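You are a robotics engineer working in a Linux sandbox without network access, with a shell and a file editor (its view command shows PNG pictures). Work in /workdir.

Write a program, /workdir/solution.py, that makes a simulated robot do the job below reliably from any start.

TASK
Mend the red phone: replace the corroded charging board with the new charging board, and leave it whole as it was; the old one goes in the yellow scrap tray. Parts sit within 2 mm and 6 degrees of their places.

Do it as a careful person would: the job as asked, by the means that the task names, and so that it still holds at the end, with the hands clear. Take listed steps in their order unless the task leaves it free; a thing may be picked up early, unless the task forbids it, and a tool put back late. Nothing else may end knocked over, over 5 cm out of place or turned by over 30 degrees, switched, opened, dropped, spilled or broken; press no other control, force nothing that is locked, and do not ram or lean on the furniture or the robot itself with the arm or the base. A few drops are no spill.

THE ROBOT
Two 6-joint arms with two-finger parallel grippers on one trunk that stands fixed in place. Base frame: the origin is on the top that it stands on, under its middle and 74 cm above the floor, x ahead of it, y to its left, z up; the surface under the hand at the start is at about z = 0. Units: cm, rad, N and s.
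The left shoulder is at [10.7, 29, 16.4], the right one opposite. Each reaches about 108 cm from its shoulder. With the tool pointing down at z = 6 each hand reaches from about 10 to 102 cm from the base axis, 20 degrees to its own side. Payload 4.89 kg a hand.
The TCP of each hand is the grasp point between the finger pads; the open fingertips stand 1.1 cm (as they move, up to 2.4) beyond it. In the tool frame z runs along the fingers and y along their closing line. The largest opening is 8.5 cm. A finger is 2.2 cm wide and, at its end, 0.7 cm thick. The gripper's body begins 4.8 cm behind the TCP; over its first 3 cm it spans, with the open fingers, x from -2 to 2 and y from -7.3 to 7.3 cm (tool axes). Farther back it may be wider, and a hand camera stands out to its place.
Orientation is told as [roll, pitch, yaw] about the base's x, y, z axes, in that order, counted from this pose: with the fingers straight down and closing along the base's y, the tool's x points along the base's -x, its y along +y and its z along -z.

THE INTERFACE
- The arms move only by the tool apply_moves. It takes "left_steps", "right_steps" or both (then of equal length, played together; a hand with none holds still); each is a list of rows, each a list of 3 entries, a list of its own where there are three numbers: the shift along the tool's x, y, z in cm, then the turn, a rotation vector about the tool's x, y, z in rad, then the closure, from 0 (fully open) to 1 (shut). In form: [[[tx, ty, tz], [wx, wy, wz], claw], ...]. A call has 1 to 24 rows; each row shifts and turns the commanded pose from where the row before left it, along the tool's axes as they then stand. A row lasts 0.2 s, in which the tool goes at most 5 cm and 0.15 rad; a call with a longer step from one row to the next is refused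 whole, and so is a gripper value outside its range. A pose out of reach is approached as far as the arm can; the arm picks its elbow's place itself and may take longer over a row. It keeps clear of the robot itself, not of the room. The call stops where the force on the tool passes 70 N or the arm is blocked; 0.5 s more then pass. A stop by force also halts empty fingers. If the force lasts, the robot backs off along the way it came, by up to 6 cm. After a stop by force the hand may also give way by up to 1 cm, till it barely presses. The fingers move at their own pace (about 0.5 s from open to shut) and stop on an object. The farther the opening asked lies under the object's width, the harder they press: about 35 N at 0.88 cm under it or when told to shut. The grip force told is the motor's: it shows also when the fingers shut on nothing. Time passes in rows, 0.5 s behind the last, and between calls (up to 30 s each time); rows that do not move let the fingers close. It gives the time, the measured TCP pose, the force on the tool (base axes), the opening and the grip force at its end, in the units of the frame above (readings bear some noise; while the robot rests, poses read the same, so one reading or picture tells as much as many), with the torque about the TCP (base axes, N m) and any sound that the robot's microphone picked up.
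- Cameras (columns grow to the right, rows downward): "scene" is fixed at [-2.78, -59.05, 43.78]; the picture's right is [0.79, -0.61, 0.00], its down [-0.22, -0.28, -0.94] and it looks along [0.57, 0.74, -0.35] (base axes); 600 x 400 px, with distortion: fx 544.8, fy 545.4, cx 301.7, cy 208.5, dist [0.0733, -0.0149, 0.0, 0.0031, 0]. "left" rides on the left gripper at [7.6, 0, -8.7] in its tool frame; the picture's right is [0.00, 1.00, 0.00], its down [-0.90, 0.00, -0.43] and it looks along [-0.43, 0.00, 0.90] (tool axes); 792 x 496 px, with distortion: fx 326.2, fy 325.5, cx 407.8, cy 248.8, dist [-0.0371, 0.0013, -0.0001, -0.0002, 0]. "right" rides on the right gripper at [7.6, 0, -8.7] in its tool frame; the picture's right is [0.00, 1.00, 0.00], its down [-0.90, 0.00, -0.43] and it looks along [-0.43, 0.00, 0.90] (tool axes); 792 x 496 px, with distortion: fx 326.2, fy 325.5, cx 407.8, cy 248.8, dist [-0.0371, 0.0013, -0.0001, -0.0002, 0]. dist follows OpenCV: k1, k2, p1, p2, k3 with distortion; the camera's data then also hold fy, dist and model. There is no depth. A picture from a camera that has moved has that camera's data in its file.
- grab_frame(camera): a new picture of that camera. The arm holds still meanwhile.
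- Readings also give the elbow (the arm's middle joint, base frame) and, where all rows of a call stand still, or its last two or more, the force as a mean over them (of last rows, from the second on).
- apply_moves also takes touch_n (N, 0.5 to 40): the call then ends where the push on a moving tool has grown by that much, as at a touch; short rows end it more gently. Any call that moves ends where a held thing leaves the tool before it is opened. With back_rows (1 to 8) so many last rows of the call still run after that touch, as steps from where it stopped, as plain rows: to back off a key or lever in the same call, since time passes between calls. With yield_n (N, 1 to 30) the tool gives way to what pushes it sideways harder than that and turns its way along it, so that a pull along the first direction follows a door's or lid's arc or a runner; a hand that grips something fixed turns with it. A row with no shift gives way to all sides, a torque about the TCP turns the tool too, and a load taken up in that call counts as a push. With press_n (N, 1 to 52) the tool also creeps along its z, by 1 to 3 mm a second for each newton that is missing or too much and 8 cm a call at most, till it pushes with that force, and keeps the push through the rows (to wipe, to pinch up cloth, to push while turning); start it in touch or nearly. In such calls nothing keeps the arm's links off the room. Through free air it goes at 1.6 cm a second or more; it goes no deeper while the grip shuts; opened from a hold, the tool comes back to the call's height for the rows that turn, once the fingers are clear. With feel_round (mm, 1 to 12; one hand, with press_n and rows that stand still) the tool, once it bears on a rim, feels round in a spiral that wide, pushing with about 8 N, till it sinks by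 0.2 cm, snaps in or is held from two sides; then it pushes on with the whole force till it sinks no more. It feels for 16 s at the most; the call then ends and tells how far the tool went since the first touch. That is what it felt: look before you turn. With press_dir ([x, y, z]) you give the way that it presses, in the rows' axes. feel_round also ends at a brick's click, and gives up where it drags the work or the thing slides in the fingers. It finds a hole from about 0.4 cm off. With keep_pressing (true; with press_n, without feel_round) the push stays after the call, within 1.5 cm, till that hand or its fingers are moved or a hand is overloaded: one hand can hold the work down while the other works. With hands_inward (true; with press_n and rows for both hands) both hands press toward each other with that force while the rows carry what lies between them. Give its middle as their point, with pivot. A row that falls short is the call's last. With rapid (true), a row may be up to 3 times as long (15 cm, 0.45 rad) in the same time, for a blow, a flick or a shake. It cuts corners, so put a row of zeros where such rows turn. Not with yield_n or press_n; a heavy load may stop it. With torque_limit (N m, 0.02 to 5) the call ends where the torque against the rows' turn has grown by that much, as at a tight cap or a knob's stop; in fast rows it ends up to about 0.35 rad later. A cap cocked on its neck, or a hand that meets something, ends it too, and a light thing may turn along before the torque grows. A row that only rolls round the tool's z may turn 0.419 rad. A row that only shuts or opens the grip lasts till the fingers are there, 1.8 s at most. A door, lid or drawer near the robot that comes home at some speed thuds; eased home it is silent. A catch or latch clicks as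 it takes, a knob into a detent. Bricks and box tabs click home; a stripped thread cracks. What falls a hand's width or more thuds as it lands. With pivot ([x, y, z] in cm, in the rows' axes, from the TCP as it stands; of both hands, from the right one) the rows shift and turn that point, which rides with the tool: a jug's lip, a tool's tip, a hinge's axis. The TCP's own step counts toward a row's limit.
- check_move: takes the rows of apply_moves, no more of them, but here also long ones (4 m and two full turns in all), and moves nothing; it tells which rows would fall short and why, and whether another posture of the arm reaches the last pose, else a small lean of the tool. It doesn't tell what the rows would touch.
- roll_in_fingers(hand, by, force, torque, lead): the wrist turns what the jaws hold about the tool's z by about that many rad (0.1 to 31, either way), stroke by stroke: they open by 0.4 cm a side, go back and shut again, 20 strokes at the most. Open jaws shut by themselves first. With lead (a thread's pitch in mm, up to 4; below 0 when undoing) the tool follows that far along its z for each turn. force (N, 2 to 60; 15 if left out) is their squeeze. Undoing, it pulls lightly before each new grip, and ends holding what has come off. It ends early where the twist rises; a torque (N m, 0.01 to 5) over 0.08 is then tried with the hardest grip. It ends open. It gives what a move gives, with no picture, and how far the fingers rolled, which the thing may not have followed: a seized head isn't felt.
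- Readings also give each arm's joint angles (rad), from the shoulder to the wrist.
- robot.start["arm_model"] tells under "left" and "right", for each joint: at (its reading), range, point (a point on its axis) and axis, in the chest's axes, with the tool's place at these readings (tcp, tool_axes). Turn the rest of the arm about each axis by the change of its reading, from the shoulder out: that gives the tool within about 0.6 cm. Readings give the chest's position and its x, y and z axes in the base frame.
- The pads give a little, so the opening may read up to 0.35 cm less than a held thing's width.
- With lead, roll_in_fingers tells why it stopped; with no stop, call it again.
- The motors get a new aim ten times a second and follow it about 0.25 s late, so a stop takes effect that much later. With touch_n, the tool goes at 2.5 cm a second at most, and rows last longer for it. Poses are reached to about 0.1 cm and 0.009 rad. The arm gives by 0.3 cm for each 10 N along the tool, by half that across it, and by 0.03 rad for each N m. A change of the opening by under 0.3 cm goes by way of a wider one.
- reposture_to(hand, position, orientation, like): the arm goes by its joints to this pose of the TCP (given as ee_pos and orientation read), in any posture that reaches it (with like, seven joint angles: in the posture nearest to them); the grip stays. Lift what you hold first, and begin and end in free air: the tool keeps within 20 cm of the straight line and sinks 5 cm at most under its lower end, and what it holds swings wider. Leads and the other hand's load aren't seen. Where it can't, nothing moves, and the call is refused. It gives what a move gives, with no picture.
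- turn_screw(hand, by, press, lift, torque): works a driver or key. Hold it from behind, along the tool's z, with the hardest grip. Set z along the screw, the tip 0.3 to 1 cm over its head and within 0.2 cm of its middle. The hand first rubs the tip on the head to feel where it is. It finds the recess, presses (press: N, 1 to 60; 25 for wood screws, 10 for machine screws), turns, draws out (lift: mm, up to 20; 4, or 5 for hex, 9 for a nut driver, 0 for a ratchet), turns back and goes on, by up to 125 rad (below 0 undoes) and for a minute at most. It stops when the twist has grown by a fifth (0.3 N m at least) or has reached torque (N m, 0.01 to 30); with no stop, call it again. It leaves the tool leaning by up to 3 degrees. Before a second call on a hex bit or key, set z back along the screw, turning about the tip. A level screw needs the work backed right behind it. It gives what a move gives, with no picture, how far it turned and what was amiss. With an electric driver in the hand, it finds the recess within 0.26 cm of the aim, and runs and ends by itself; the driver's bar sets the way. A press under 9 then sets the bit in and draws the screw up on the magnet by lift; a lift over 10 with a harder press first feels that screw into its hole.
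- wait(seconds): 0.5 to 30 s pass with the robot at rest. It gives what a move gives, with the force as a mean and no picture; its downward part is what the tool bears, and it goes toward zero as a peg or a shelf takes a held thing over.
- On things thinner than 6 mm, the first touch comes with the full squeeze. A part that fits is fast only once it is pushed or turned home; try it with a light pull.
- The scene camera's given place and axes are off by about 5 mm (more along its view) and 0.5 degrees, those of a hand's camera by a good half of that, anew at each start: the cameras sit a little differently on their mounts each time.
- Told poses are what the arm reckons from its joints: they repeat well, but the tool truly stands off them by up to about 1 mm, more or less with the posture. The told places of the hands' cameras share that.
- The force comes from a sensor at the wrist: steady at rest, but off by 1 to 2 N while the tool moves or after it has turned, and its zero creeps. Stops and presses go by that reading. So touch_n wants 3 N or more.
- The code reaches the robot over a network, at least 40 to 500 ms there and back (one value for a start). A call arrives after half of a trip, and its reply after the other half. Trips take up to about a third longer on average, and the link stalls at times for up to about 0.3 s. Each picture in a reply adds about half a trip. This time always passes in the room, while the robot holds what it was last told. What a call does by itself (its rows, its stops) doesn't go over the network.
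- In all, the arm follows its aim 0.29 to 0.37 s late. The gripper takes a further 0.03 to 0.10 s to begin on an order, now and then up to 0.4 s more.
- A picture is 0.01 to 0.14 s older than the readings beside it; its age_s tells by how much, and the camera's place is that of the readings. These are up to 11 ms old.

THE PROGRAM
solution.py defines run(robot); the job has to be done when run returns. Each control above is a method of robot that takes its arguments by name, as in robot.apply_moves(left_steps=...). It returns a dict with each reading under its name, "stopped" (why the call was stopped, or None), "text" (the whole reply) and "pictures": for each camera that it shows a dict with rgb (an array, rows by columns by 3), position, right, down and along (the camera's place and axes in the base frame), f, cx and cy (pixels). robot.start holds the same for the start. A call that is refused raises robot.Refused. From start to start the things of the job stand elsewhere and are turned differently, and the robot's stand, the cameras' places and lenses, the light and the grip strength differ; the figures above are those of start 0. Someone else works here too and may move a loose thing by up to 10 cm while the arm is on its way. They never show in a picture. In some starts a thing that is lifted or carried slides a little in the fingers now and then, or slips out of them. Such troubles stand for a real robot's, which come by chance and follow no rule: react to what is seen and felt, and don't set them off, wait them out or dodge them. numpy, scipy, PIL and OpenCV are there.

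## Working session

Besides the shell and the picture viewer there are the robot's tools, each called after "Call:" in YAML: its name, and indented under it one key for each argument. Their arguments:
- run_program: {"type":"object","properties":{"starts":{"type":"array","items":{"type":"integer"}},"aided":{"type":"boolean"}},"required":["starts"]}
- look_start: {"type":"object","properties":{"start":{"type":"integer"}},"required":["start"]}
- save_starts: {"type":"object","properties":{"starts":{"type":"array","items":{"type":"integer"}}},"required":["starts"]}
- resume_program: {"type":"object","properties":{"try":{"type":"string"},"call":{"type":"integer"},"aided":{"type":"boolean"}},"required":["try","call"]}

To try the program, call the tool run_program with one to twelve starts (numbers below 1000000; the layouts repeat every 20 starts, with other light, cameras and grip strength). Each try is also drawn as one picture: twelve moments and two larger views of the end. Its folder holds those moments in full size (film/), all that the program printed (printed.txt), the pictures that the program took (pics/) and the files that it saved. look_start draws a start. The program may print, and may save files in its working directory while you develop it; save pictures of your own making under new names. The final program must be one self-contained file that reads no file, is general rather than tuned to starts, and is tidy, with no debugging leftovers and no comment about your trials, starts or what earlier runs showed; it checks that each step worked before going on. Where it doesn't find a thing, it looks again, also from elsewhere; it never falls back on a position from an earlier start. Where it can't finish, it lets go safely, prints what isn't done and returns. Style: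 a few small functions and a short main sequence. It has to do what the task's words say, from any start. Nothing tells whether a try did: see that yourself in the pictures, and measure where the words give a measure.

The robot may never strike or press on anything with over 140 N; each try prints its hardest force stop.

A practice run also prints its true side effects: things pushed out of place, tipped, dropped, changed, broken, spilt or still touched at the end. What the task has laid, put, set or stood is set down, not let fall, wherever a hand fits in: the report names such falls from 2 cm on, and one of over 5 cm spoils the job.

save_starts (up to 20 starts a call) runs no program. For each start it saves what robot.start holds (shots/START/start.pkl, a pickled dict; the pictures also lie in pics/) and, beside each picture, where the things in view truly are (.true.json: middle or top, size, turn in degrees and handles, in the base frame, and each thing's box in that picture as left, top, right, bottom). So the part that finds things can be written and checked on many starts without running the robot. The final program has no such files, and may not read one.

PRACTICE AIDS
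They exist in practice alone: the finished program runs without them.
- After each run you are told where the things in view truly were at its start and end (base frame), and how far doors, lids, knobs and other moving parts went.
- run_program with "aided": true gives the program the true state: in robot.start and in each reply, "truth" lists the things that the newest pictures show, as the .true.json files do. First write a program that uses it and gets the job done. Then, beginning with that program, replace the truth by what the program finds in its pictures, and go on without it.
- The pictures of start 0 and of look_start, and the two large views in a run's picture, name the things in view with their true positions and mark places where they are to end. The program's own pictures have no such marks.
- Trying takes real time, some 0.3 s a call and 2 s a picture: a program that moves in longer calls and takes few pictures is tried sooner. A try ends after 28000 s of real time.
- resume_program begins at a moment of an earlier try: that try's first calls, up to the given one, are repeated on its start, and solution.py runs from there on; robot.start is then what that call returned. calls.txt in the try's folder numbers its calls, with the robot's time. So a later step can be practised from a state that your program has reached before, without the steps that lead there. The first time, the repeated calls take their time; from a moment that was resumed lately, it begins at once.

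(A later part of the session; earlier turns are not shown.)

```bash
cd /workdir; wc -l dev/*.py; sed -n 1,420p dev/main.py
```

```text
    68 dev/ba.py
    19 dev/ba1.py
    31 dev/ba2.py
    61 dev/dbg.py
    21 dev/drop.py
    18 dev/e1.py
    11 dev/e10.py
    10 dev/e11.py
    17 dev/e12.py
    27 dev/e2.py
    25 dev/e3.py
    37 dev/e4.py
    21 dev/e5.py
    20 dev/e6.py
    42 dev/e7.py
    16 dev/e8.py
    21 dev/e9.py
    58 dev/lib.py
   830 dev/main.py
   670 dev/main_v1.py
    19 dev/sum.py
    20 dev/t1.py
     9 dev/t10.py
    14 dev/t11.py
    15 dev/t12.py
    19 dev/t2.py
    23 dev/t3.py
    15 dev/t4.py
    12 dev/t5.py
    28 dev/t6.py
     7 dev/t7.py
     9 dev/t8.py
    14 dev/t9.py
     6 dev/v1.py
     9 dev/v2.py
    39 dev/vis.py
  2281 total
"""Mend the red phone: swap its corroded charging board for the new one.

One hand does the work. Its camera finds each part by fitting a model of the part's top face to
the pictures. The parts over the board are laid on the mat, and go back to where they were seen.

Lengths are in cm and poses are 4 x 4 matrices. A part's frame lies in the middle of its top face,
x across the phone, y toward the charging port, z up. The hand's frame lies at the TCP, x along
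the closing line, y away from the camera, z up the fingers.
"""
import re
from contextlib import suppress

import cv2
import numpy as np
from numpy.linalg import inv, norm
from scipy.spatial.transform import Rotation

MAT = 0.78          # height of the mat's face
CLEAR = 4.4         # height that clears all that lies on the mat while the phone is open
PLAY = 0.7          # how much wider than a part the fingers open
LEAN = 0.4          # how far the hand may lean to grip a part that lies aslant
SLOP = np.array([0.07, 0.07, 0.07, 0.008, 0.008, 0.008])        # how far off its aim the free hand may rest
BENCH = np.array([(20, -30), (46, 44)])                         # the corners of the area that is searched
HANDY = np.array([(31, -24), (60, 42)])                         # those of the area that is in easy reach
TRIES = 12

TOOL_AXES = np.array([[0., -1, 0], [-1, 0, 0], [0, 0, -1]])     # hand axes <-> tool axes
CORNERS = np.array([(1, 1, 1), (1, -1, 1), (-1, 1, 1), (-1, -1, 1)])
MAT_RGB = np.array([63, 98, 73], np.float32)
COLOURS = {         # share of red, share of green, brightness
    'mat': (0.27, 0.42, 78), 'green': (0.23, 0.46, 68), 'red': (0.53, 0.24, 88),
    'yellow': (0.47, 0.375, 105), 'orange': (0.51, 0.33, 100), 'dark': (0.333, 0.333, 45),
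    'silver': (0.333, 0.333, 135),
}

# How far a fit may shift and turn a pose: x, y, z, and about x, y, z.
FREE = (1, 1, 1, 0.1, 0.1, 0.2)
LEVEL = (1, 1, 0.5, 0.004, 0.004, 0.2)
SLIDING = (1, 1, 1e-4, 1e-5, 1e-5, 0.2)
FIRM = (0.05, 0.03, 0.03, 0.004, 0.004, 0.01)
SLID = (0.1, 0.5, 0.3, 0.05, 0.01, 0.02)
MOUNT = (0.3, 0.3, 0.3, 0.006, 0.006, 0.006)


class Mishap(Exception):
    """A step did not work, and may be tried again."""


class Stuck(Exception):
    """The job cannot be finished."""


# ---------------------------------------------------------------- poses

def pose(x=0.0, y=0.0, z=0.0, roll=0.0, pitch=0.0, yaw=0.0):
    m = np.eye(4)
    m[:3, :3] = Rotation.from_euler('xyz', [roll, pitch, yaw]).as_matrix()
    m[:3, 3] = x, y, z
    return m


def numbers(m):
    return np.r_[m[:3, 3], Rotation.from_matrix(m[:3, :3]).as_euler('xyz')]


def between(a, b):
    """Pose b as seen from pose a, in six numbers."""
    return numbers(inv(a) @ b)


def tilt(m):
    return np.arccos(min(m[2, 2], 1))


def upright(m, lean=0.0):
    """A pose turned about its origin till it leans by no more than an angle."""
    axis, turned = np.cross(m[:3, 2], (0, 0, 1)), m.copy()
    back = Rotation.from_rotvec(max(tilt(m) - lean, 0) * axis / (norm(axis) + 1e-12))
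    turned[:3, :3] = back.as_matrix() @ m[:3, :3]
    return turned


def raised(m, dz):
    return pose(z=dz) @ m


def placed(m, points):
    return np.asarray(points) @ m[:3, :3].T + m[:3, 3]


def fingertip(gap):
    """How far the fingertips stand beyond the TCP at an opening."""
    return np.sqrt(5.749 ** 2 - (gap / 2 - 0.55) ** 2) - 3.3


# ---------------------------------------------------------------- the parts

class Patch:
    """A rectangle of one colour on a part's top; a disc if only one half size is given."""

    def __init__(self, colour, x, y, half_x, half_y=None, z=0.0, sharp=True):
        self.colour, self.middle, self.sharp = colour, np.array([x, y, z]), sharp
        self.round, self.half = half_y is None, np.array([half_x, half_y or half_x])

    def covers(self, points, margin):
        d = abs(points - self.middle)[:, :2]
        return norm(d, axis=1) < self.half[0] + margin if self.round else (d < self.half + margin).all(1)

    def rim(self):
        """Rows of x, y, z and the angle of the outward normal."""
        if self.round:
            a = np.linspace(0, 2 * np.pi, int(np.clip(20 * self.half[0], 8, 28)), endpoint=False)
            rows = np.c_[self.half * np.c_[np.cos(a), np.sin(a)], 0 * a, a]
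        else:
            xs, ys = (np.linspace(0.13 - h, h - 0.13, int(np.clip(6 * h, 3, 14))) for h in self.half)
            rows = np.array([(s * self.half[0], y, 0, np.arctan2(0, s)) for s in (1, -1) for y in ys]
                            + [(x, s * self.half[1], 0, s * np.pi / 2) for s in (1, -1) for x in xs])
        return rows + np.r_[self.middle, 0]

    def inside(self):
        xs, ys = (np.linspace(-h, h, int(np.clip(2.5 * h, 1, 5)) + 2)[1:-1] for h in self.half)
        points = self.middle + [(x, y, 0) for x in xs for y in ys]
        return points[self.covers(points, -0.1)]


class Part:
    """A thing's looks and build, and what is known of where it is.

    patches: its top face, later patches lying over earlier ones. height: from top to underside.
    seat: its y and z in the holder's frame. entry: how far it goes down over its pins or rim.
    grips: the y, turn and width of the grip for fitting it, and of one for when that is blocked.
    depth: how far under its top the fingertips go. presses: the y and z where it is pressed home.
    """

    def __init__(self, name, patches, height, seat=None, entry=None, grips=(), depth=None,
                 presses=((0, 0),), two_way=False, corroded=None):
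        self.name, self.height, self.entry, self.grips, self.depth = name, height, entry, grips, depth
        self.presses, self.two_way, self.corroded = presses, two_way, corroded
        self.place = seat and pose(0, *seat)
        self.half = np.max([abs(p.middle[:2]) + p.half for p in patches], axis=0)
        self.pose, self.known, self.parking, self.missed_grips = None, False, None, 0

        def open_to_view(rows, index):
            for patch in patches[index + 1:]:
                rows = rows[~patch.covers(rows[:, :3], 0.12)]
            return rows

        rims = [(p.colour, open_to_view(p.rim(), i)) for i, p in enumerate(patches) if p.sharp]
        rows = np.vstack([r for _, r in rims])
        self.rim, self.facing = rows[:, :3], rows[:, 3]
        self.rim_colours = np.vstack([np.tile(COLOURS[c], (len(r), 1)) for c, r in rims])
        spots = [(p.colour, open_to_view(p.inside(), i)) for i, p in enumerate(patches) if p.colour]
        self.spots = {c: np.vstack([s for k, s in spots if k == c]) for c, s in spots if len(s)}

    def fingertips(self, choice=0):
        """Where the fingertips go for a grip, in the part's frame, and the width there."""
        y, turn, width = self.grips[choice % 2]
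        return pose(0, y, -self.depth, yaw=turn + np.pi * (choice // 2)), width

    def best_grip(self):
        """The grip whose closing line lies more nearly level; after a missed grip, the next one."""
        usual, other = (abs((self.pose @ self.fingertips(i)[0])[2, 0]) for i in (0, 1))
        return int(usual > other + 0.15) + self.missed_grips


def pair(colour, x, *rest):
    return [Patch(colour, x, *rest), Patch(colour, -x, *rest)]


def charging_board(name, marks, corroded):
    patches = [Patch('green', 0, 0, 2.6, 1.4), Patch('dark', 0, -0.9, 0.475, 0.28),
               *pair('yellow', 1.7, -0.745, 0.312, 0.365), *marks]
    return Part(name, patches, 0.4, (6.1, 1.39), 1.0, ((0, 0, 5.2), (0, -np.pi / 2, 2.8)), 0.38, corroded=corroded)


def make_parts():
    """The phone's holder, the parts that lie over the board from the top down, the boards and the tray."""
    across = -np.pi / 2
    holder = Part('phone holder', [Patch('silver', 0, 0, 5.78, 10.97), Patch(None, 0, 0, 4.4, 10, sharp=False),
                                   *pair('silver', 5.2, 0, 0.3, 10, 0, False)], 1.0, two_way=True)
    shell = Part('back shell', [Patch('red', 0, 0, 3.89, 8.07), Patch('dark', 0, 0.45, 1.2, 3, z=0.6, sharp=False),
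                                Patch('dark', 2.33, -6.58, 0.48), Patch('dark', 0.84, -6.58, 0.48)],
                 1.65, (0, 2.32), 1.3, ((0.4, 0, 2.0), (0.4, across, 6.0)), -0.15, presses=((0.4, 1.25),))
    coil = Part('coil', [Patch('dark', 0, 0, 2.84, 3.5), Patch('orange', 0, 0, 1.995), Patch('dark', 0, 0, 0.79)],
                1.0, (0.4, 1.96), 1.0, ((0, 0, 5.7), (0, across, 7.0)), 0.8, two_way=True)
    cover = Part('connector cover', [Patch('silver', 0, 0, 2.195, 0.9), *pair('dark', 1.6, 0, 0.205)],
                 0.7, (-4.7, 2.07), 0.6, ((0.2, 0, 4.4), (0, across, 1.8)), 0.6, two_way=True)
    speaker = Part('speaker', [Patch('dark', 0, 0, 2.79, 1.55), Patch('silver', 0, 0.48, 0.855, 0.74),
                               *pair('dark', 1.9, 0.55, 0.19)],
                   0.7, (6.05, 2.03), 0.6, ((0, 0, 5.6), (0, across, 3.1)), 0.6)
    flex = Part('flex strip', [Patch('orange', 0, 0, 0.61, 4.6, z=-0.42), Patch('silver', 0, 4.89, 0.625, 0.49),
                               Patch('silver', 0, -4.89, 0.625, 0.49)],
                0.8, (0.265, 1.85), 0.3, ((4.85, 0, 1.28), (-4.85, 0, 1.28)), 0.42,
                presses=((4.89, 0), (-4.89, 0)), two_way=True)
    old = charging_board('corroded board', [Patch(None, 0, 0.5, 2.4, 0.01, sharp=False)], True)
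    new = charging_board('new board', [*pair('dark', 1.9, 0.5, 0.19), Patch('silver', 0, 1.085, 0.4, 0.28)], False)
    tray = Part('scrap tray', [Patch('yellow', 0, 0, 6, 4.5)], 2.2, two_way=True)
    return holder, [shell, coil, cover, speaker, flex], old, new, tray


# ---------------------------------------------------------------- seeing

def likeness(rgb, colour):
    """From 0 to 1: how much each pixel looks like a colour of COLOURS."""
    red, green, bright = np.moveaxis(np.asarray(colour, np.float32), -1, 0)
    total = rgb.sum(-1) + 12
    off = (((rgb[..., 0] + 4) / total - red) / 0.06) ** 2 + (((rgb[..., 1] + 4) / total - green) / 0.045) ** 2
    return np.exp(-0.5 * (off + (np.log(np.maximum(total, 1) / 3 / bright) / 0.5) ** 2))


def camera_pose(picture):
    m = np.eye(4)
    m[:3] = np.c_[picture['right'], picture['down'], picture['along'], picture['position']]
    return m


class View:
    """A picture of the hand's camera, its colours balanced on the green mat."""

    def __init__(self, hand, picture):
        self.hand, self.picture = hand, picture
        self.at, self.gap, self.held, self.hold = hand.pose, hand.gap, hand.held, hand.hold
        rgb = cv2.GaussianBlur(picture['rgb'].astype(np.float32), (0, 0), 0.7)
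        r, g, b = np.moveaxis(rgb, -1, 0)
        green = (g > 0.6 * (r + b)) & (g > 1.1 * r) & (g > 35)
        self.rgb = rgb * (MAT_RGB / np.median(rgb[green], axis=0) if green.mean() > 0.02 else 1)

    def pixels(self, points, tweak=np.eye(4)):
        p = self.picture
        x, y, z = np.moveaxis(placed(inv(self.at @ self.hand.mount @ tweak), points), -1, 0)
        x, y = (np.clip(c / np.maximum(z, 0.1), -2, 2) for c in (x, y))
        k1, k2, p1, p2, k3 = p['dist']
        r = x * x + y * y
        bend = 1 + r * (k1 + r * (k2 + r * k3))
        u = x * bend + 2 * p1 * x * y + p2 * (r + 2 * x * x)
        v = y * bend + 2 * p2 * x * y + p1 * (r + 2 * y * y)
        return np.stack([p['f'] * u + p['cx'], p['fy'] * v + p['cy']], -1)

    def colours(self, pixels):
        return cv2.remap(self.rgb, pixels.astype(np.float32), None, cv2.INTER_LINEAR)

    def sees(self, points):
        """Which points are in the picture, and neither behind the fingers nor under what they hold."""
        pixels, eye = self.pixels(points), self.hand.mount[:3, 3]
        framed = ((pixels > 4) & (pixels < np.array(self.rgb.shape[1::-1]) - (5, 30))).all(-1)
        x, y, z = np.moveaxis(placed(inv(self.at), points) - eye, -1, 0)
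        y, z = np.maximum(y, 1e-3), np.minimum(z, -1e-3)
        enters = (-1.25 - eye[1]) / y
        leaves = np.minimum(np.minimum((1.1 - eye[1]) / y, (-fingertip(self.gap) - 0.1 - eye[2]) / z), 1)
        seen = framed & ((leaves < enters) | (abs(eye[0] + x * leaves) < self.gap / 2 - 0.1))
        if self.held:
            eye, points = placed(inv(self.hold), eye), placed(inv(self.at @ self.hold), points)
            crossing = eye + (points - eye) * eye[2] / (eye[2] - points[..., 2:])
            seen &= (points[..., 2] > -2) | (abs(crossing[..., :2]) > self.held.half + 0.3).any(-1)
        return seen

    def from_above(self, frame, radius, scale):
        """The x-y plane of a frame as a square picture, black where it is not seen."""
        steps = np.arange(-int(radius * scale), int(radius * scale) + 1) / scale
        x, y = np.meshgrid(steps, steps, indexing='ij')
        points = placed(frame, np.stack([x, y, 0 * x], -1))
        return self.colours(self.pixels(points)) * self.sees(points)[..., None], steps

    def edges(self, part, at, reach):
        """For each point of a part's rim: the likeliest edge within reach pixels, its normal, its weight."""
        points = placed(at, part.rim)
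        outward = np.c_[np.cos(part.facing), np.sin(part.facing), 0 * part.facing]
        pixels = self.pixels(points)
        along = self.pixels(placed(at, part.rim + 0.01 * np.cross((0, 0, 1), outward))) - pixels
        along /= norm(along, axis=1, keepdims=True) + 1e-9
        normal = along[:, ::-1] * (-1, 1)
        s = np.arange(-reach - 2, reach + 2.1, 0.25)
        line = pixels[:, None] + s[:, None] * normal[:, None]
        rgb = np.mean([self.colours(line + side * along[:, None]) for side in (-1.5, -0.5, 0.5, 1.5)], axis=0)
        step, s = norm(rgb[:, 10:-6] - rgb[:, 6:-10], axis=2), s[8:-8]
        step = cv2.GaussianBlur(step, (5, 1), 1)
        like = likeness(rgb, part.rim_colours[:, None])
        peak = (step >= np.roll(step, 1, 1)) & (step > np.roll(step, -1, 1)) & (abs(s) < reach)
        merit = peak * np.sqrt(step) * (0.15 + like[:, :-16] * (1 - 0.6 * like[:, 16:])) * np.exp(-(s / reach) ** 2)
        i, k = np.arange(len(points)), np.clip(merit.argmax(1), 1, len(s) - 2)
        a, b, c = step[i, k - 1], step[i, k], step[i, k + 1]
        shift = s[k] + np.clip(0.125 * (a - c) / np.minimum(a - 2 * b + c, -1e-6), -0.2, 0.2)
        weight = np.clip((b - 2) / 8, 0, 1) * peak.any(1) * self.sees(points)
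        return pixels + shift[:, None] * normal, normal, weight

    def shows(self, part, at):
        """From 0 to 1: how well the picture agrees with the part lying at a pose."""
        seen = self.sees(placed(at, part.rim))
        if seen.mean() < 0.3:
            return 0.0
        marks, _, weight = self.edges(part, at, 3)
        on_edge = weight * np.exp(-0.5 * norm(marks - self.pixels(placed(at, part.rim)), axis=1) ** 2)
        colours = [self.match(placed(at, spots), colour) for colour, spots in part.spots.items()]
        if part.corroded is not None and part.corroded != self.shows_corrosion(at):
            return 0.0
        return on_edge[seen].mean() * np.mean(colours) ** 0.5

    def match(self, points, colour):
        seen = points[self.sees(points)]
        return likeness(self.colours(self.pixels(seen[None])), COLOURS[colour]).mean() if len(seen) else 0.7

    def shows_corrosion(self, at):
        """Whether a board is spotted to both sides of its port, where a sound one is plain green."""
        points = np.array([(s * x, y, 0) for s in (1, -1) for x in np.linspace(0.65, 1.45, 6)
                           for y in np.linspace(0.6, 1.2, 5)])
        rgb = self.colours(self.pixels(placed(at, points)[None]))[0]
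        return bool(np.mean(rgb[:, 0] > 0.86 * rgb[:, 1]) > 0.5)


def fit(part, start, views, slack, reaches=(9, 6, 4, 3, 2, 2)):
    """Moves a pose till the part's rim lies on the edges in the views.

    With twelve slacks, the last six let the camera move on its mount. Gives both poses.
    """
    x, firm = np.zeros(len(slack)), 1 / np.square(slack)

    def misses(x):
        points = placed(start @ pose(*x[:6]), part.rim)
        return np.concatenate([((view.pixels(points, pose(*x[6:])) - marks) * normal).sum(1)
                               for view, (marks, normal, _) in zip(views, found)])

    for reach in reaches:
        found = [view.edges(part, start @ pose(*x[:6]), reach) for view in views]
        slopes = np.array([misses(x + 1e-4 * e) - misses(x) for e in np.eye(len(x))]) / 1e-4
        for softness in (reach / 2, reach / 3, reach / 4):
            miss = misses(x)
            weight = np.concatenate([w for _, _, w in found]) / (1 + (miss / softness) ** 2)
            x -= np.linalg.solve(slopes * weight @ slopes.T + np.diag(firm), slopes @ (weight * miss) + firm * x)
    return start @ pose(*x[:6]), pose(*x[6:])


def best_fit(part, guesses, views, slack, least=0.4):
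    """The fit that the views bear out best, or None if they bear out none."""
    fits = [fit(part, guess, views, slack)[0] for guess in guesses]
    merits = [min(view.shows(part, at) for view in views) for at in fits]
    if not fits or max(merits) < least:
        return None
    return fits[int(np.argmax(merits))]


def around(at, shift=0.25):
    """A pose and some neighbours of it, to start fits from."""
    return [at] + [at @ pose(*(shift * s * e)) for e in np.eye(3)[:2] for s in (1, -1)]


def aslant(part, at):
    """Some tilted neighbours of a pose, to start fits from; none for a thing that is never lifted."""
    return [at @ pose(0, 0, 0, *(0.45 * s * e)) for e in np.eye(2) for s in (1, -1) if part.grips]


def edge_maps(image, count=12):
    """For so many directions of the normal: how near each pixel is to such an edge."""
    smooth = cv2.GaussianBlur(image, (0, 0), 0.6)
    dx, dy = cv2.Sobel(smooth, -1, 0, 1) / 8, cv2.Sobel(smooth, -1, 1, 0) / 8
    seen = cv2.erode(image.any(-1).astype(np.float32), np.ones((5, 5)))
    size = np.sqrt((dx * dx + dy * dy).sum(-1)) + 1e-3
    maps = [(norm(dx * np.cos(a) + dy * np.sin(a), axis=-1) / size) ** 8 * np.clip(size / 8, 0, 1) * seen
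            for a in np.arange(count) * np.pi / count]
    return [cv2.GaussianBlur(m.astype(np.float32), (0, 0), 0.8) for m in maps]


def mat_masks(image):
    """Where a picture shows bare mat, and the mat's whole area with what lies on it."""
    bare = (likeness(cv2.medianBlur(image, 3), COLOURS['mat']) > 0.4).astype(np.uint8)
    bare = cv2.morphologyEx(bare, cv2.MORPH_OPEN, np.ones((3, 3)))
    area = np.zeros_like(bare)
    return bare, cv2.fillConvexPoly(area, cv2.convexHull(cv2.findNonZero(bare)), 1) if bare.any() else area


def search(view, part, centre, radius):
    """Rough poses for a part on or by the mat, within a radius of a point, the likeliest first."""
    size = norm(part.half)
    scale = min(6, 32 / size)
    pad, found = int(size * scale) + 1, []

    def mean_at(maps, points, yaw):
        cells = np.rint(placed(pose(yaw=yaw), points)[:, :2] * scale).astype(int) + pad
        return sum(m[i:i + len(m) - 2 * pad, j:j + len(m) - 2 * pad] for m, (i, j) in zip(maps, cells)) / len(cells)

    for z in MAT + part.height + np.array([0, 1, 2, 3]):
        image, steps = view.from_above(pose(*centre, z), radius + size, scale)
        edges, steps = edge_maps(image), steps[pad:-pad]
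        colours = {c: likeness(image, COLOURS[c]) for c in part.spots}
        best, best_yaw = np.zeros((2, len(steps), len(steps)), np.float32)
        for yaw in np.arange(0, np.pi if part.two_way else 2 * np.pi, 1.8 / (size * scale)):
            bins = np.rint((part.facing + yaw) / np.pi * len(edges)).astype(int) % len(edges)
            score = mean_at([edges[b] for b in bins], part.rim, yaw)
            for colour, spots in part.spots.items():
                score *= (0.05 + mean_at([colours[colour]] * len(spots), spots, yaw)) ** (1 / len(colours))
            best_yaw[score > best] = yaw
            best = np.maximum(best, score)
        by_mat = cv2.dilate(mat_masks(image)[1], np.ones((int(6 * scale),) * 2))[pad:-pad, pad:-pad]
        peaks = best * (best == cv2.dilate(best, np.ones((9, 9)))) * by_mat
        for i, j in zip(*np.unravel_index(np.argsort(-peaks, axis=None)[:3], peaks.shape)):
            found.append((peaks[i, j], pose(centre[0] + steps[i], centre[1] + steps[j], z, yaw=best_yaw[i, j])))
    level = [at for score, at in sorted(found, key=lambda f: -f[0])[:8] if score > 0]
    return level + [at for best in level[:3] for at in aslant(part, best)]


def free_spots(view, frame, part, scale=3):
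    """Points in easy reach where a part, turned like a frame on the mat, has room for itself and the fingers."""
    image, steps = view.from_above(frame, 40, scale)
    bare, area = mat_masks(image)

    def room(mask, half):
        return cv2.erode(mask, np.ones(2 * np.rint(half * scale).astype(int) + 1), borderValue=0)

    elbow_room = np.maximum(part.half + 1.2, (part.grips[0][2] / 2 + 1.6, 0))
    free = room(bare, part.half + 0.3) & room(bare | cv2.dilate(1 - area, np.ones((3, 3))), elbow_room)
    spots = steps[np.argwhere(free)] @ frame[:2, :2].T + frame[:2, 3]
    return spots[(spots == np.clip(spots, *HANDY)).all(1)]


# ---------------------------------------------------------------- the hand

class Hand:
    def __init__(self, robot, side):
        self.robot, self.side = robot, side
        self.held = self.hold = None        # the part in the fingers, and its pose in the hand's frame
        self.claw, self.width, self.snapped = 0.0, 0.0, False
```

```bash
cd /workdir; sed -n 420,900p dev/main.py
```

```text
        self.claw, self.width, self.snapped = 0.0, 0.0, False
        self.note(robot.start, resting=True)
        self.mount = inv(self.pose) @ camera_pose(robot.start['pictures'][side])

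    def note(self, reply, resting=False):
        """Takes in a reply's readings and sounds. Tells whether the call was stopped."""
        self.pose = pose(*reply[self.side + '_ee_pos'], *reply[self.side + '_orientation']) @ pose(yaw=-np.pi / 2)
        self.gap, self.wrist = reply[self.side + '_finger_gap'], reply[self.side + '_joint angles'][-1]
        stopped = reply.get('stopped') or ''
        if stopped or resting:
            self.aim = self.pose
        for sound in re.findall('snap|pop', str(reply.get('heard'))):
            self.snapped = sound == 'snap'
        if self.held:
            self.held.pose = self.pose @ self.hold
            if self.gap < self.width - 0.7 or 'left the tool' in stopped:
                self.held = None
                raise Mishap('it slipped out of the fingers')
        return bool(stopped)

    def send(self, path, **options):
        """Plays a list of poses, each with a closure. Tells whether the call was stopped."""
        rows = []
        for goal, claw in path:
            step, self.aim, self.claw = inv(self.aim) @ goal, goal, claw
            turn = Rotation.from_matrix(step[:3, :3]).as_rotvec()
            rows.append([(TOOL_AXES @ step[:3, 3]).tolist(), (TOOL_AXES @ turn).tolist(), float(claw)])
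        return self.note(self.robot.apply_moves(**{self.side + '_steps': rows}, **options), 'press_n' in options)

    def move(self, goal, gap=None, step=3.5, **options):
        """Goes straight to a pose, making a large turn the way the wrist can. Tells whether it was stopped."""
        start, claw = numbers(self.aim), self.claw if gap is None else 1 - gap / 8.5
        change = numbers(goal) - start
        change[5] = (change[5] + np.pi) % (2 * np.pi) - np.pi
        if abs(change[5]) > 0.5 and abs(self.wrist - change[5]) > np.pi:
            change[5] -= np.copysign(2 * np.pi, change[5])
        count = int(max(norm(change[:3]) / step, norm(change[3:]) / 0.13)) + 1
        path = [(pose(*(start + change * (i + 1) / count)), claw) for i in range(count)]
        return any(self.send(path[i:i + 24], **options) for i in range(0, count, 24))

    def go(self, goal, gap=None, step=3.5, within=1.5):
        """A move through free air."""
        stopped = self.move(goal, gap, step)
        self.aim = self.pose @ pose(*np.clip(between(self.pose, self.aim), -SLOP, SLOP))
        if stopped or norm(between(self.pose, goal)[:3]) > within:
            raise Mishap('the arm did not get there')

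    def settle(self, goal):
        """Goes to a pose as closely as the motors can."""
        for _ in range(3):
            self.go(goal, step=1.5)
            off = between(self.pose, goal)
            if abs(off[:2]).max() < 0.06 and norm(off[3:]) < 0.02:
                return
            self.aim = self.aim @ pose(*(-0.5 * off[:2]))
        if norm(off[:3]) > 0.2 or norm(off[3:]) > 0.05:
            raise Mishap('the arm cannot take up that pose')

    def feel_down(self, goal, beyond, force):
        """Creeps a little beyond a pose, feeling twice for an early touch. Tells how far above the pose it ends."""
        for _ in range(2):
            self.move(goal @ pose(z=-beyond), step=0.11, touch_n=force)
            short = between(goal, self.pose)[2]
            if short < 0.15:
                break
        return short

    def press(self, force):
        self.send([(self.aim, self.claw)] * 4, press_n=force)

    def fingers(self, *gaps):
        self.send([(self.aim, 1 - gap / 8.5) for gap in gaps])

    def at_height(self, at, height, gap=None):
        """A pose shifted up or down till the lowest of the fingertips and what they hold is at a height."""
        gap = self.gap if gap is None else gap
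        corners = CORNERS * (gap / 2 + 0.7, 1.1, -fingertip(gap))
        if self.held:
            corners = np.vstack([corners, placed(self.hold, CORNERS * (*self.held.half, -self.held.height))])
        return raised(at, height - placed(at, corners)[:, 2].min())

    def rise(self):
        """Goes straight up till it clears the things on the mat."""
        goal = self.at_height(self.aim, CLEAR if self.held else CLEAR + 1.5)
        if goal[2, 3] > self.aim[2, 3] + 0.15:
            self.go(goal, step=0.5 if self.held else 1.2)

    def grip(self, part, width):
        self.fingers(width + 0.3, width - 0.1, width - 1.0)
        if abs(self.gap - width) > 0.6:
            self.fingers(width + PLAY)
            raise Mishap('the fingers did not close on it')
        self.held, self.hold, self.width = part, inv(self.pose) @ part.pose, width

    def release(self):
        self.held = None
        self.fingers(self.width + PLAY)
        self.rise()

    def look(self):
        self.note(self.robot.wait(seconds=0.5))
        return View(self, self.robot.grab_frame(camera=self.side)['pictures'][self.side])

    def stand_over(self, point, height, yaw, back):
        """Brings the camera to a height over the mat, behind a point by a share of that height."""
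        eye = pose(*point, MAT + height, yaw=yaw) @ pose(y=-back * height)
        self.go(eye @ pose(*-self.mount[:3, 3]), gap=8.5, step=4.5, within=np.inf)


# ---------------------------------------------------------------- finding

def lookouts(centre):
    """Points and turns to search from: first at a point, then all over the bench."""
    xs, ys = np.linspace(*BENCH[:, 0], 5)[1::2], np.linspace(*BENCH[:, 1], 6)
    grid = sorted(((x, y) for x in xs for y in ys), key=lambda p: norm(centre - p))
    return [(p, yaw) for points in ([centre], grid[:4], grid[4:]) for yaw in (0, -np.pi / 2) for p in points]


def sight(hand, part, point, yaw):
    """Searches one wide view for a part. Gives its pose and two close views that bear it out, or None."""
    hand.stand_over(np.clip(point, *BENCH), 28, yaw, 0.35)
    view, slack = hand.look(), FREE if part.grips else LEVEL
    rough = best_fit(part, search(view, part, point, 20), [view], slack)
    if rough is None:
        return None
    views = []
    for back in (0.55, 0.15):
        hand.stand_over(np.clip(rough[:2, 3], *BENCH), 17 + 0.6 * norm(part.half), yaw, back)
        views.append(hand.look())
    exact = best_fit(part, [rough] + aslant(part, rough) + search(views[1], part, rough[:2, 3], 2), views, slack)
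    return None if exact is None else (exact, views)


def locate(hand, part):
    """Searches for a part, from where it was last thought to be outward. Gives close views of it."""
    for point, yaw in lookouts(part.pose[:2, 3]):
        found = None
        with suppress(Mishap):
            found = sight(hand, part, point, yaw)
        if found:
            at, views = found
            if part.two_way and at[:3, 0] @ part.pose[:3, 0] < 0:
                at = at @ pose(yaw=np.pi)
            part.pose, part.known = upright(at) if tilt(at) < 0.06 else at, True
            return views
    raise Stuck(f'the {part.name} is nowhere to be seen')


def find(hand, part):
    """A part's pose, searched for if it is not known."""
    if not part.known:
        locate(hand, part)
    return part.pose


def confirm(hand, part, slack=LEVEL, least=0.4):
    """Measures anew a part that should be close to where it is thought to be. Gives the view."""
    view = hand.look()
    found = best_fit(part, around(part.pose), [view], slack, least)
    part.known = found is not None
    if not part.known:
        raise Mishap(f'the {part.name} is not where it was expected')
    part.pose = found
    return view


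# ---------------------------------------------------------------- handling

def pick(hand, part):
    """Grips a part by its sides and lifts it clear. Gives the pose in which it lay."""
    tips, width = part.fingertips(part.best_grip())
    gap = width + (PLAY if part.missed_grips < 2 else PLAY / 2)

    def grasp():
        return upright(part.pose @ tips, LEAN) @ pose(z=fingertip(gap))

    hand.go(hand.at_height(grasp(), max(CLEAR + 0.3, part.pose[2, 3] + 1.2), gap), gap)
    confirm(hand, part)
    goal, part.known = grasp(), False
    part.missed_grips += 1
    hand.settle(goal @ pose(z=max(part.depth, 0) + 0.3 + 2 * tilt(part.pose)))
    short = hand.feel_down(goal, 0.2, 4)
    if short > max(part.depth - 0.25, 0.15):
        raise Mishap('the fingers came down on something')
    hand.move(goal @ pose(z=max(short, -0.05) + 0.07 + fingertip(width) - fingertip(gap)))
    confirm(hand, part)
    lay, part.known = part.pose, False
    hand.grip(part, width)
    part.missed_grips = 0
    hand.rise()
    return lay


def carry(hand, target):
    """Takes the held part to above a pose, as low as clears everything."""
    hand.go(hand.at_height(target @ inv(hand.hold), CLEAR), step=3)


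def set_down(hand, spot):
    """Lowers the held part till it touches the surface at a spot, lets go and looks how it lies."""
    part, goal = hand.held, hand.at_height(spot @ inv(hand.hold), spot[2, 3])
    hand.move(raised(goal, 0.5), step=0.5, touch_n=5)
    if hand.feel_down(goal, 1, 4) > 0.8:
        raise Mishap('something lies where it was to go')
    hand.release()
    part.pose = spot @ pose(z=part.height)
    confirm(hand, part)


def measure_hold(hand):
    """Looks how the held part lies in the fingers, and whether it can be fitted like that."""
    part, view = hand.held, hand.look()
    firm = fit(part, view.at @ hand.hold, [view], FIRM, (3, 2, 2))[0]
    slides = [pose(0, y, z, roll) for y in (0, -0.3, 0.3) for z in (0, -0.25) for roll in (0, -0.1, 0.1)]
    merit = view.shows(part, firm)
    slid = best_fit(part, [view.at @ s @ hand.hold for s in slides], [view], SLID, max(merit + 0.08, 0.4))
    if slid is None and merit < 0.4:
        raise Mishap('it is not seen in the fingers as it was taken')
    hand.hold = inv(view.at) @ (firm if slid is None else slid)
    _, y, z, *turn = between(part.fingertips()[0], inv(hand.hold) @ pose(z=-fingertip(hand.gap)))
    if abs(y) > 0.5 or norm(turn) > 0.15 or z - 1.1 * abs(turn[0]) < -0.6 * part.entry:
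        raise Mishap('it lies askew in the fingers')


def lower_into(hand, seat):
    """Lowers the held part over its pins, trying a little to each side where it stands on them."""
    part, hand.snapped = hand.held, False
    for x, y in ((0, 0), (0, -0.11), (0, 0.11), (0.11, 0), (-0.11, 0)):
        measure_hold(hand)
        goal = seat @ pose(x, y) @ inv(hand.hold)
        hand.settle(raised(goal, part.entry + 0.3))
        short = hand.feel_down(goal, 0.4, 6)
        if short < -0.3:
            raise Mishap('its seat is not there')
        if short < 0.6 * part.entry:
            return hand.snapped or hand.press(12)
        hand.rise()
    raise Mishap('it does not go into its seat')


def press_home(hand, part):
    """Presses on a part with the shut fingertips."""
    for y, z in part.presses:
        goal = part.pose @ pose(0, y, z + fingertip(0))
        hand.go(hand.at_height(goal, max(CLEAR, goal[2, 3] - 1.2), 0), gap=0)
        hand.go(raised(goal, 0.6), step=1)
        hand.feel_down(goal, 0.3, 5)
        hand.press(14)
        hand.rise()


def check_seat(hand, part):
    """Sees that a part lies flat in its seat; all but the board must have been heard to snap in."""
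    seat = part.pose
    hand.go(hand.at_height(seat @ part.fingertips()[0], seat[2, 3] + 3, 8.5), gap=8.5)
    confirm(hand, part, FREE)
    off = abs(between(seat, part.pose))
    part.known = norm(off[:2]) < 0.35 and off[2] + off[3:5] @ part.half[::-1] < 0.4
    if not part.known or not (hand.snapped or part.corroded is False):
        raise Mishap('it does not sit home')


# ---------------------------------------------------------------- the job

class Job:
    def __init__(self, hand):
        self.hand, self.overview = hand, None
        self.holder, self.stack, self.old, self.new, self.tray = make_parts()

    def steps(self):
        return ([(self.find_phone, self.stack[0]), (self.look_for, self.new), (self.look_for, self.tray)]
                + [(self.take_out, part) for part in self.stack] + [(self.scrap, self.old)]
                + [(self.put_in, part) for part in [self.new] + self.stack[::-1]] + [(self.check_tray, self.old)])

    def persist(self, step, part):
        """Does a step; after a mishap, lays down what the hand holds and does it again."""
        for _ in range(TRIES):
            try:
                self.hand.rise()
                if self.hand.held:
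                    self.park()
                return step(part)
            except Mishap as mishap:
                print(f'{part.name}: {mishap}')
        raise Stuck(f'the {part.name} gave trouble {TRIES} times')

    def find_phone(self, shell):
        """Finds the closed phone, and measures on it how the camera sits on its mount."""
        hand, shell.pose = self.hand, pose(*BENCH.mean(0))
        views = locate(hand, shell)
        phone = upright(shell.pose)
        phone[2, 3] = MAT + self.holder.height + shell.place[2, 3]
        for spot in (pose(0, 0, 6, yaw=-1.5), pose(0, 1, 7, roll=0.3), pose(0, 1, 6, yaw=0.9), pose(0, 2, 5)):
            hand.go(phone @ spot)
            views.append(hand.look())
        for reaches in ((12, 8), (6, 4), (3, 2), (2,)):
            phone, tweak = fit(shell, phone, views, SLIDING + MOUNT, reaches)
            hand.mount = hand.mount @ tweak
        if min(view.shows(shell, phone) for view in views) < 0.4:
            raise Mishap('the views of the phone do not agree')
        self.holder.pose, self.holder.known, shell.pose = phone @ inv(shell.place), True, None

    def look_for(self, part):
        part.pose = pose(BENCH[:, 0].mean(), self.holder.pose[1, 3] - 25, yaw=-1)
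        locate(self.hand, part)

    def survey(self):
        """Measures the holder, which slides easily: from a height that shows the mat round it, then closely.

        Less of it need be in sight after a search, since a fallen part may lie across it.
        """
        least = 0.7 if self.holder.known else 0.35
        at = upright(find(self.hand, self.holder))
        at[2, 3] = MAT + self.holder.height
        self.holder.pose = at
        self.hand.stand_over(at[:2, 3], 30, numbers(at)[5], 0.45)
        self.overview = confirm(self.hand, self.holder, SLIDING, least)
        self.hand.stand_over(at[:2, 3], 18, numbers(at)[5], 0.52)
        confirm(self.hand, self.holder, SLIDING, least - 0.1)

    def choose_parking(self, part):
        """Notes for a part a free spot of the mat nearby, other than the one it is over."""
        spot = raised(self.holder.pose, -self.holder.height)
        spots = free_spots(self.overview, spot, part)
        if not len(spots):
            raise Stuck(f'there is no room on the mat for the {part.name}')
        ways = norm(spots - part.pose[:2, 3], axis=1)
        spot[:2, 3] = spots[np.where(ways > 6, ways, np.inf).argmin()]
        part.parking = spot

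    def lift(self, part):
        """Picks a part up. If it has not been touched before, its seat is noted."""
        self.survey()
        seated = part.pose is None
        part.pose = self.holder.pose @ part.place if seated else find(self.hand, part)
        if part.parking is None:
            self.choose_parking(part)
        lay = pick(self.hand, part)
        if seated:
            part.place = upright(inv(self.holder.pose) @ lay)

    def park(self):
        """Lays the held part on its spot of the mat; on another if it has just met something there."""
        part = self.hand.held
        if norm(between(part.parking, part.pose)[:2]) < 1:
            self.choose_parking(part)
        carry(self.hand, part.parking)
        set_down(self.hand, part.parking)

    def take_out(self, part):
        if part.pose is None or tilt(find(self.hand, part)) > 0.06 or part.pose[2, 3] > MAT + part.height + 0.35:
            self.lift(part)
            self.park()

    def in_tray(self, board):
        off = between(find(self.hand, self.tray), find(self.hand, board))
        return (abs(off[:2]) < self.tray.half - 1).all() and off[2] < -0.9 and tilt(board.pose) < 0.25

    def scrap(self, board):
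        if board.pose is not None and self.in_tray(board):
            return
        find(self.hand, self.tray)
        self.lift(board)
        carry(self.hand, upright(self.tray.pose))
        confirm(self.hand, self.tray)
        self.tray.known = False
        set_down(self.hand, upright(self.tray.pose) @ pose(z=-1.8))
        if not self.in_tray(board):
            raise Mishap('it does not lie in the tray')

    def put_in(self, part):
        self.lift(part)
        speaker = self.stack[3]
        seat = self.holder.pose @ (speaker.place @ pose(0, 0.05, -0.64) if part is self.new else part.place)
        carry(self.hand, seat)
        lower_into(self.hand, seat)
        self.hand.release()
        part.pose = seat
        if len(part.presses) > 1 or not self.hand.snapped:
            press_home(self.hand, part)
        check_seat(self.hand, part)

    def check_tray(self, board):
        self.tray.known = board.known = False
        self.scrap(board)


def let_go(hand):
    """Sets down what the hand still holds, right where it is, and takes the hand clear."""
    with suppress(Mishap):
        if hand.held:
            hand.move(hand.at_height(hand.aim, -0.3), step=0.2, touch_n=4)
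            hand.release()
    hand.move(raised(hand.aim, 25 - hand.aim[2, 3]))


def run(robot):
    hand, idle = Hand(robot, 'right'), Hand(robot, 'left')
    idle.move(raised(idle.pose, 42 - idle.pose[2, 3]), step=4.5)
    idle.move(pose(50, 45, 55, yaw=-np.pi / 2), step=4.5)
    job = Job(hand)
    steps = job.steps()
    try:
        while steps:
            job.persist(*steps[0])
            del steps[0]
    except (Stuck, robot.Refused) as trouble:
        print(f'Stopped: {trouble}. Not done:')
        for step, part in steps:
            print(f'  {step.__name__.replace("_", " ")} ({part.name})')
    let_go(hand)
```

```bash
cd /workdir; cat dev/dbg.py dev/drop.py dev/sum.py dev/t3.py; ls runs | tail -20
```

```text
# ================= practice logging (not part of the program)
import pickle as _pk, time as _tm, sys as _sys
np.set_printoptions(precision=3, suppress=True, linewidth=200)
_S = {'n': 0, 't': 0, 'truth': {}}
_TN = {'back shell': 'red back shell', 'coil': 'grey charging coil', 'connector cover': 'silver connector cover', 'speaker': 'black speaker module', 'flex strip': 'brown flex strip', 'corroded board': 'corroded charging board', 'new board': 'new charging board', 'scrap tray': 'yellow scrap tray', 'phone holder': 'clamped phone'}
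_LOG = open('log.txt', 'w', buffering=1)
def _log(*a): print(*a, file=_LOG)
_print = print
def print(*a, file=None):
    _print(*a, file=file)
    if file is None: _print('!!', *a, file=_LOG)
def _who(k=2):
    f = _sys._getframe(k); out = []
    while f and f.f_code.co_name != 'persist' and len(out) < 7:
        n = f.f_code.co_name
        if not n.startswith(('<', '_')) and n not in ('send', 'move', 'run', 'look', 'lift', 'find', 'stand_over'): out.append(n)
        f = f.f_back
    return '/'.join(out[::-1])
class _Robot:
    def __init__(s, r): s.r, s.start, s.Refused, s.k = r, r.start, r.Refused, 0
    def apply_moves(s, **kw):
        r = s.r.apply_moves(**kw); s.k += 1; d = 'left' if 'left_steps' in kw else 'right'; _S['t'] = r['t']
        _log(f"  #{s.k} {r['t']:.1f} {_who()} n={len(kw[d+'_steps'])}", r[d+'_ee_pos'], r[d+'_orientation'], 'F', r[d+'_wrist_force'], 'gap', r[d+'_finger_gap'], r[d+'_gripper_force'], r.get('heard') or '', (r['stopped'] or '').replace('the force on the tool changed by as much as', 'TOUCH')[:90].split('TOUCH')[0] + ('TOUCH' if 'changed by' in (r['stopped'] or '') else ''))
        return r
    def wait(s, **kw):
        r = s.r.wait(**kw); s.k += 1
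        if r.get('heard') or r.get('stopped'): _log(f'  #{s.k} wait', r.get('heard'), r.get('stopped'))
        return r
    def grab_frame(s, **kw):
        r = s.r.grab_frame(**kw); s.k += 1; _S['truth'] = {t['name']: t for t in r.get('truth', [])}
        return r
_look = Hand.look
def _look2(self):
    v = _look(self); _S['n'] += 1; v.n = _S['n']
    p = dict(v.picture); p['rgb'] = cv2.imencode('.png', p['rgb'])[1]
    _pk.dump({'pic': p, 'gap': v.gap, 'mount': self.mount, 'at': v.at, 'held': v.held and v.held.name, 'hold': v.hold, 'who': _who(), 'truth': _S['truth']}, open(f'v{v.n:03d}.pkl', 'wb'))
    return v
Hand.look = _look2
_best = best_fit
def best_fit(part, guesses, views, slack, least=0.4):
    t0 = _tm.time(); at = _best(part, guesses, views, slack, least); t = _S['truth'].get(_TN.get(part.name))
    _pk.dump({'part': part.name, 'guesses': guesses, 'views': [v.n for v in views], 'slack': slack, 'at': at, 'who': _who(), 'mount': views[0].hand.mount}, open(f'f{views[-1].n:03d}.pkl', 'wb'))
    _log(f' FIT v{views[-1].n} {part.name} {_who()}', *(['NONE'] if at is None else (numbers(at), [round(float(v.shows(part, at)), 2) for v in views], 'hand', between(views[-1].at, at)[:4])), *(('TRUE', t['centre'], t['yaw'], t['tilt']) if t else ()), f'{_tm.time()-t0:.1f}s')
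    return at
_persist = Job.persist
def _persist2(self, step, part):
    _log(f"== {step.__name__} {part.name} t={_S['t']}")
    r = _persist(self, step, part)
    if step.__name__ == 'find_phone': _log('MOUNT', numbers(self.hand.mount), 'holder', numbers(self.holder.pose))
    if step.__name__ in ('take_out', 'scrap'): _log('PLACE', part.name, numbers(part.place))
    return r
Job.persist = _persist2
_feel = Hand.feel_down
def _feel2(self, goal, beyond, force):
    a = between(goal, self.pose); r = _feel(self, goal, beyond, force); _log('   FEEL from', a, 'to', between(goal, self.pose)[:3]); return r
Hand.feel_down = _feel2
_run = run
def run(robot):
    _run(_Robot(robot)); print('END t', _S['t'])

# ================= practice only: deliberate drops
_P = 0.6
_carry = carry
_dropped = set()
def carry(hand, target):
    if 'rng' not in _S: _S['rng'] = np.random.default_rng(int(hand.robot.start['pictures']['right']['rgb'].sum()) % 100003)
    rng = _S['rng']; key = (_who().split('/')[0], hand.held.name)
    if key not in _dropped and key[0] != 'park':
        _dropped.add(key)
        if rng.random() < _P:
            a, b = numbers(hand.aim), numbers(hand.at_height(target @ inv(hand.hold), CLEAR)); d = b - a
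            d[5] = (d[5] + np.pi) % (2 * np.pi) - np.pi
            n = int(max(norm(d[:3]) / 3, abs(d[5]) / 0.13)) + 1; f = rng.random(); k = int(f * n)
            path = [(pose(*(a + d * f * (i + 1) / (k + 1))), hand.claw) for i in range(k + 1)]
            w = hand.width; hand.held.pose = path[-1][0] @ hand.hold; part, hand.held = hand.held, None
            hand.send(path[:-1] + [(path[-1][0], 1 - (w + 0.8) / 8.5)])
            hand.send([(hand.aim, 1 - (w + 0.8) / 8.5)])
            _log('!! DROP', key, round(f, 2), numbers(part.pose))
            raise Mishap('dropped on purpose')
    return _carry(hand, target)
import sys,re
for run in sys.argv[1:]:
    L=open(f'runs/{run}/log.txt').read().splitlines(); print('#####',run)
    step=''; out={}; low=[]
    for i,l in enumerate(L):
        if l.startswith('=='): step=l[3:].split(' t=')[0]; out[step]=[]
        elif l.startswith('!!'): out[step].append('['+l[3:]+']')
        elif 'FEEL' in l:
            who=L[i-1].split()[2].split('/'); k={'pick':'k','set_down':'d','lower_into':'I','press_home':'p'}.get(who[-2],'?')
            out[step].append(k+l.rstrip(']').split()[-1].lstrip('['))
        elif ' FIT' in l and 'NONE' not in l:
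            sc=[float(x) for x in re.findall(r'\] \[([0-9., ]+)\] hand',l)[0].split(',')]
            if min(sc)<0.58: low.append((l.split()[1],l.split()[2],min(sc)))
            if 'measure_hold' in l: out[step].append('SLID')
        if l.startswith('  #'):
            for w in re.findall('snap|pop|thud|click|crack',l): out.get(step,[]).append(w)
            F=re.findall(r'F \[(.*?)\]',l)
            if F and max(abs(float(x)) for x in F[0].split(','))>20: out[step].append('F='+F[0])
    print('; '.join(f"{s.split()[0][:4]} {s.split()[-1]}: {' '.join(o)}" for s,o in out.items() if o)); print('low',low)
import sys,pickle,time,types,glob,os; sys.path.insert(0,'dev')
from main import *
np.set_printoptions(precision=3, suppress=True, linewidth=200)
holder,stack,old,new,tray=make_parts(); parts={p.name:p for p in stack+[holder,old,new,tray]}
def load(run,n,mount=None):
    d=pickle.load(open(f'runs/{run}/v{n:03d}.pkl','rb')); p=dict(d['pic']); p['rgb']=cv2.imdecode(p['rgb'],1)
    at=d['at'] if 'at' in d else camera_pose(p)@inv(d['told'])
    h=types.SimpleNamespace(gap=d['gap'],pose=at,mount=d['mount'] if mount is None else mount,held=parts.get(d.get('held')),hold=d.get('hold'))
    v=View(h,p); v.who=d['who']; v.truth=d['truth']; v.n=n
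    return v
def show(v): return np.ascontiguousarray((255*np.clip(v.rgb/255.,0,1)**0.66).astype(np.uint8)[:,:,::-1])
def sheet(items,cols=2,name='dev/o.png',scale=1.0):
    ims=[]
    for run,n in items:
        v=load(run,n); im=show(v)
        f=f'runs/{run}/f{n:03d}.pkl'
        if os.path.exists(f):
            d=pickle.load(open(f,'rb'))
            if d['at'] is not None and d['part'] in parts:
                for p in v.pixels(placed(d['at'],parts[d['part']].rim)): cv2.circle(im,tuple(np.rint(p).astype(int).tolist()),0,(255,0,255),-1)
        im=np.ascontiguousarray(im[::-1,::-1]); cv2.putText(im,f'{run} v{n}',(5,20),0,0.6,(0,255,255),2); ims.append(cv2.resize(im,None,fx=scale,fy=scale,interpolation=cv2.INTER_AREA))
    while len(ims)%cols: ims.append(0*ims[0])
    cv2.imwrite(name,np.vstack([np.hstack(ims[i:i+cols]) for i in range(0,len(ims),cols)]))
013_start2
014_start2
015_start1
016_start1
017_start1
018_start1
019_start1
020_start1
021_start0
021_start8
022_start10
022_start11
022_start12
022_start9
023_start14
023_start3
023_start7
024_start14
024_start3
024_start7
```

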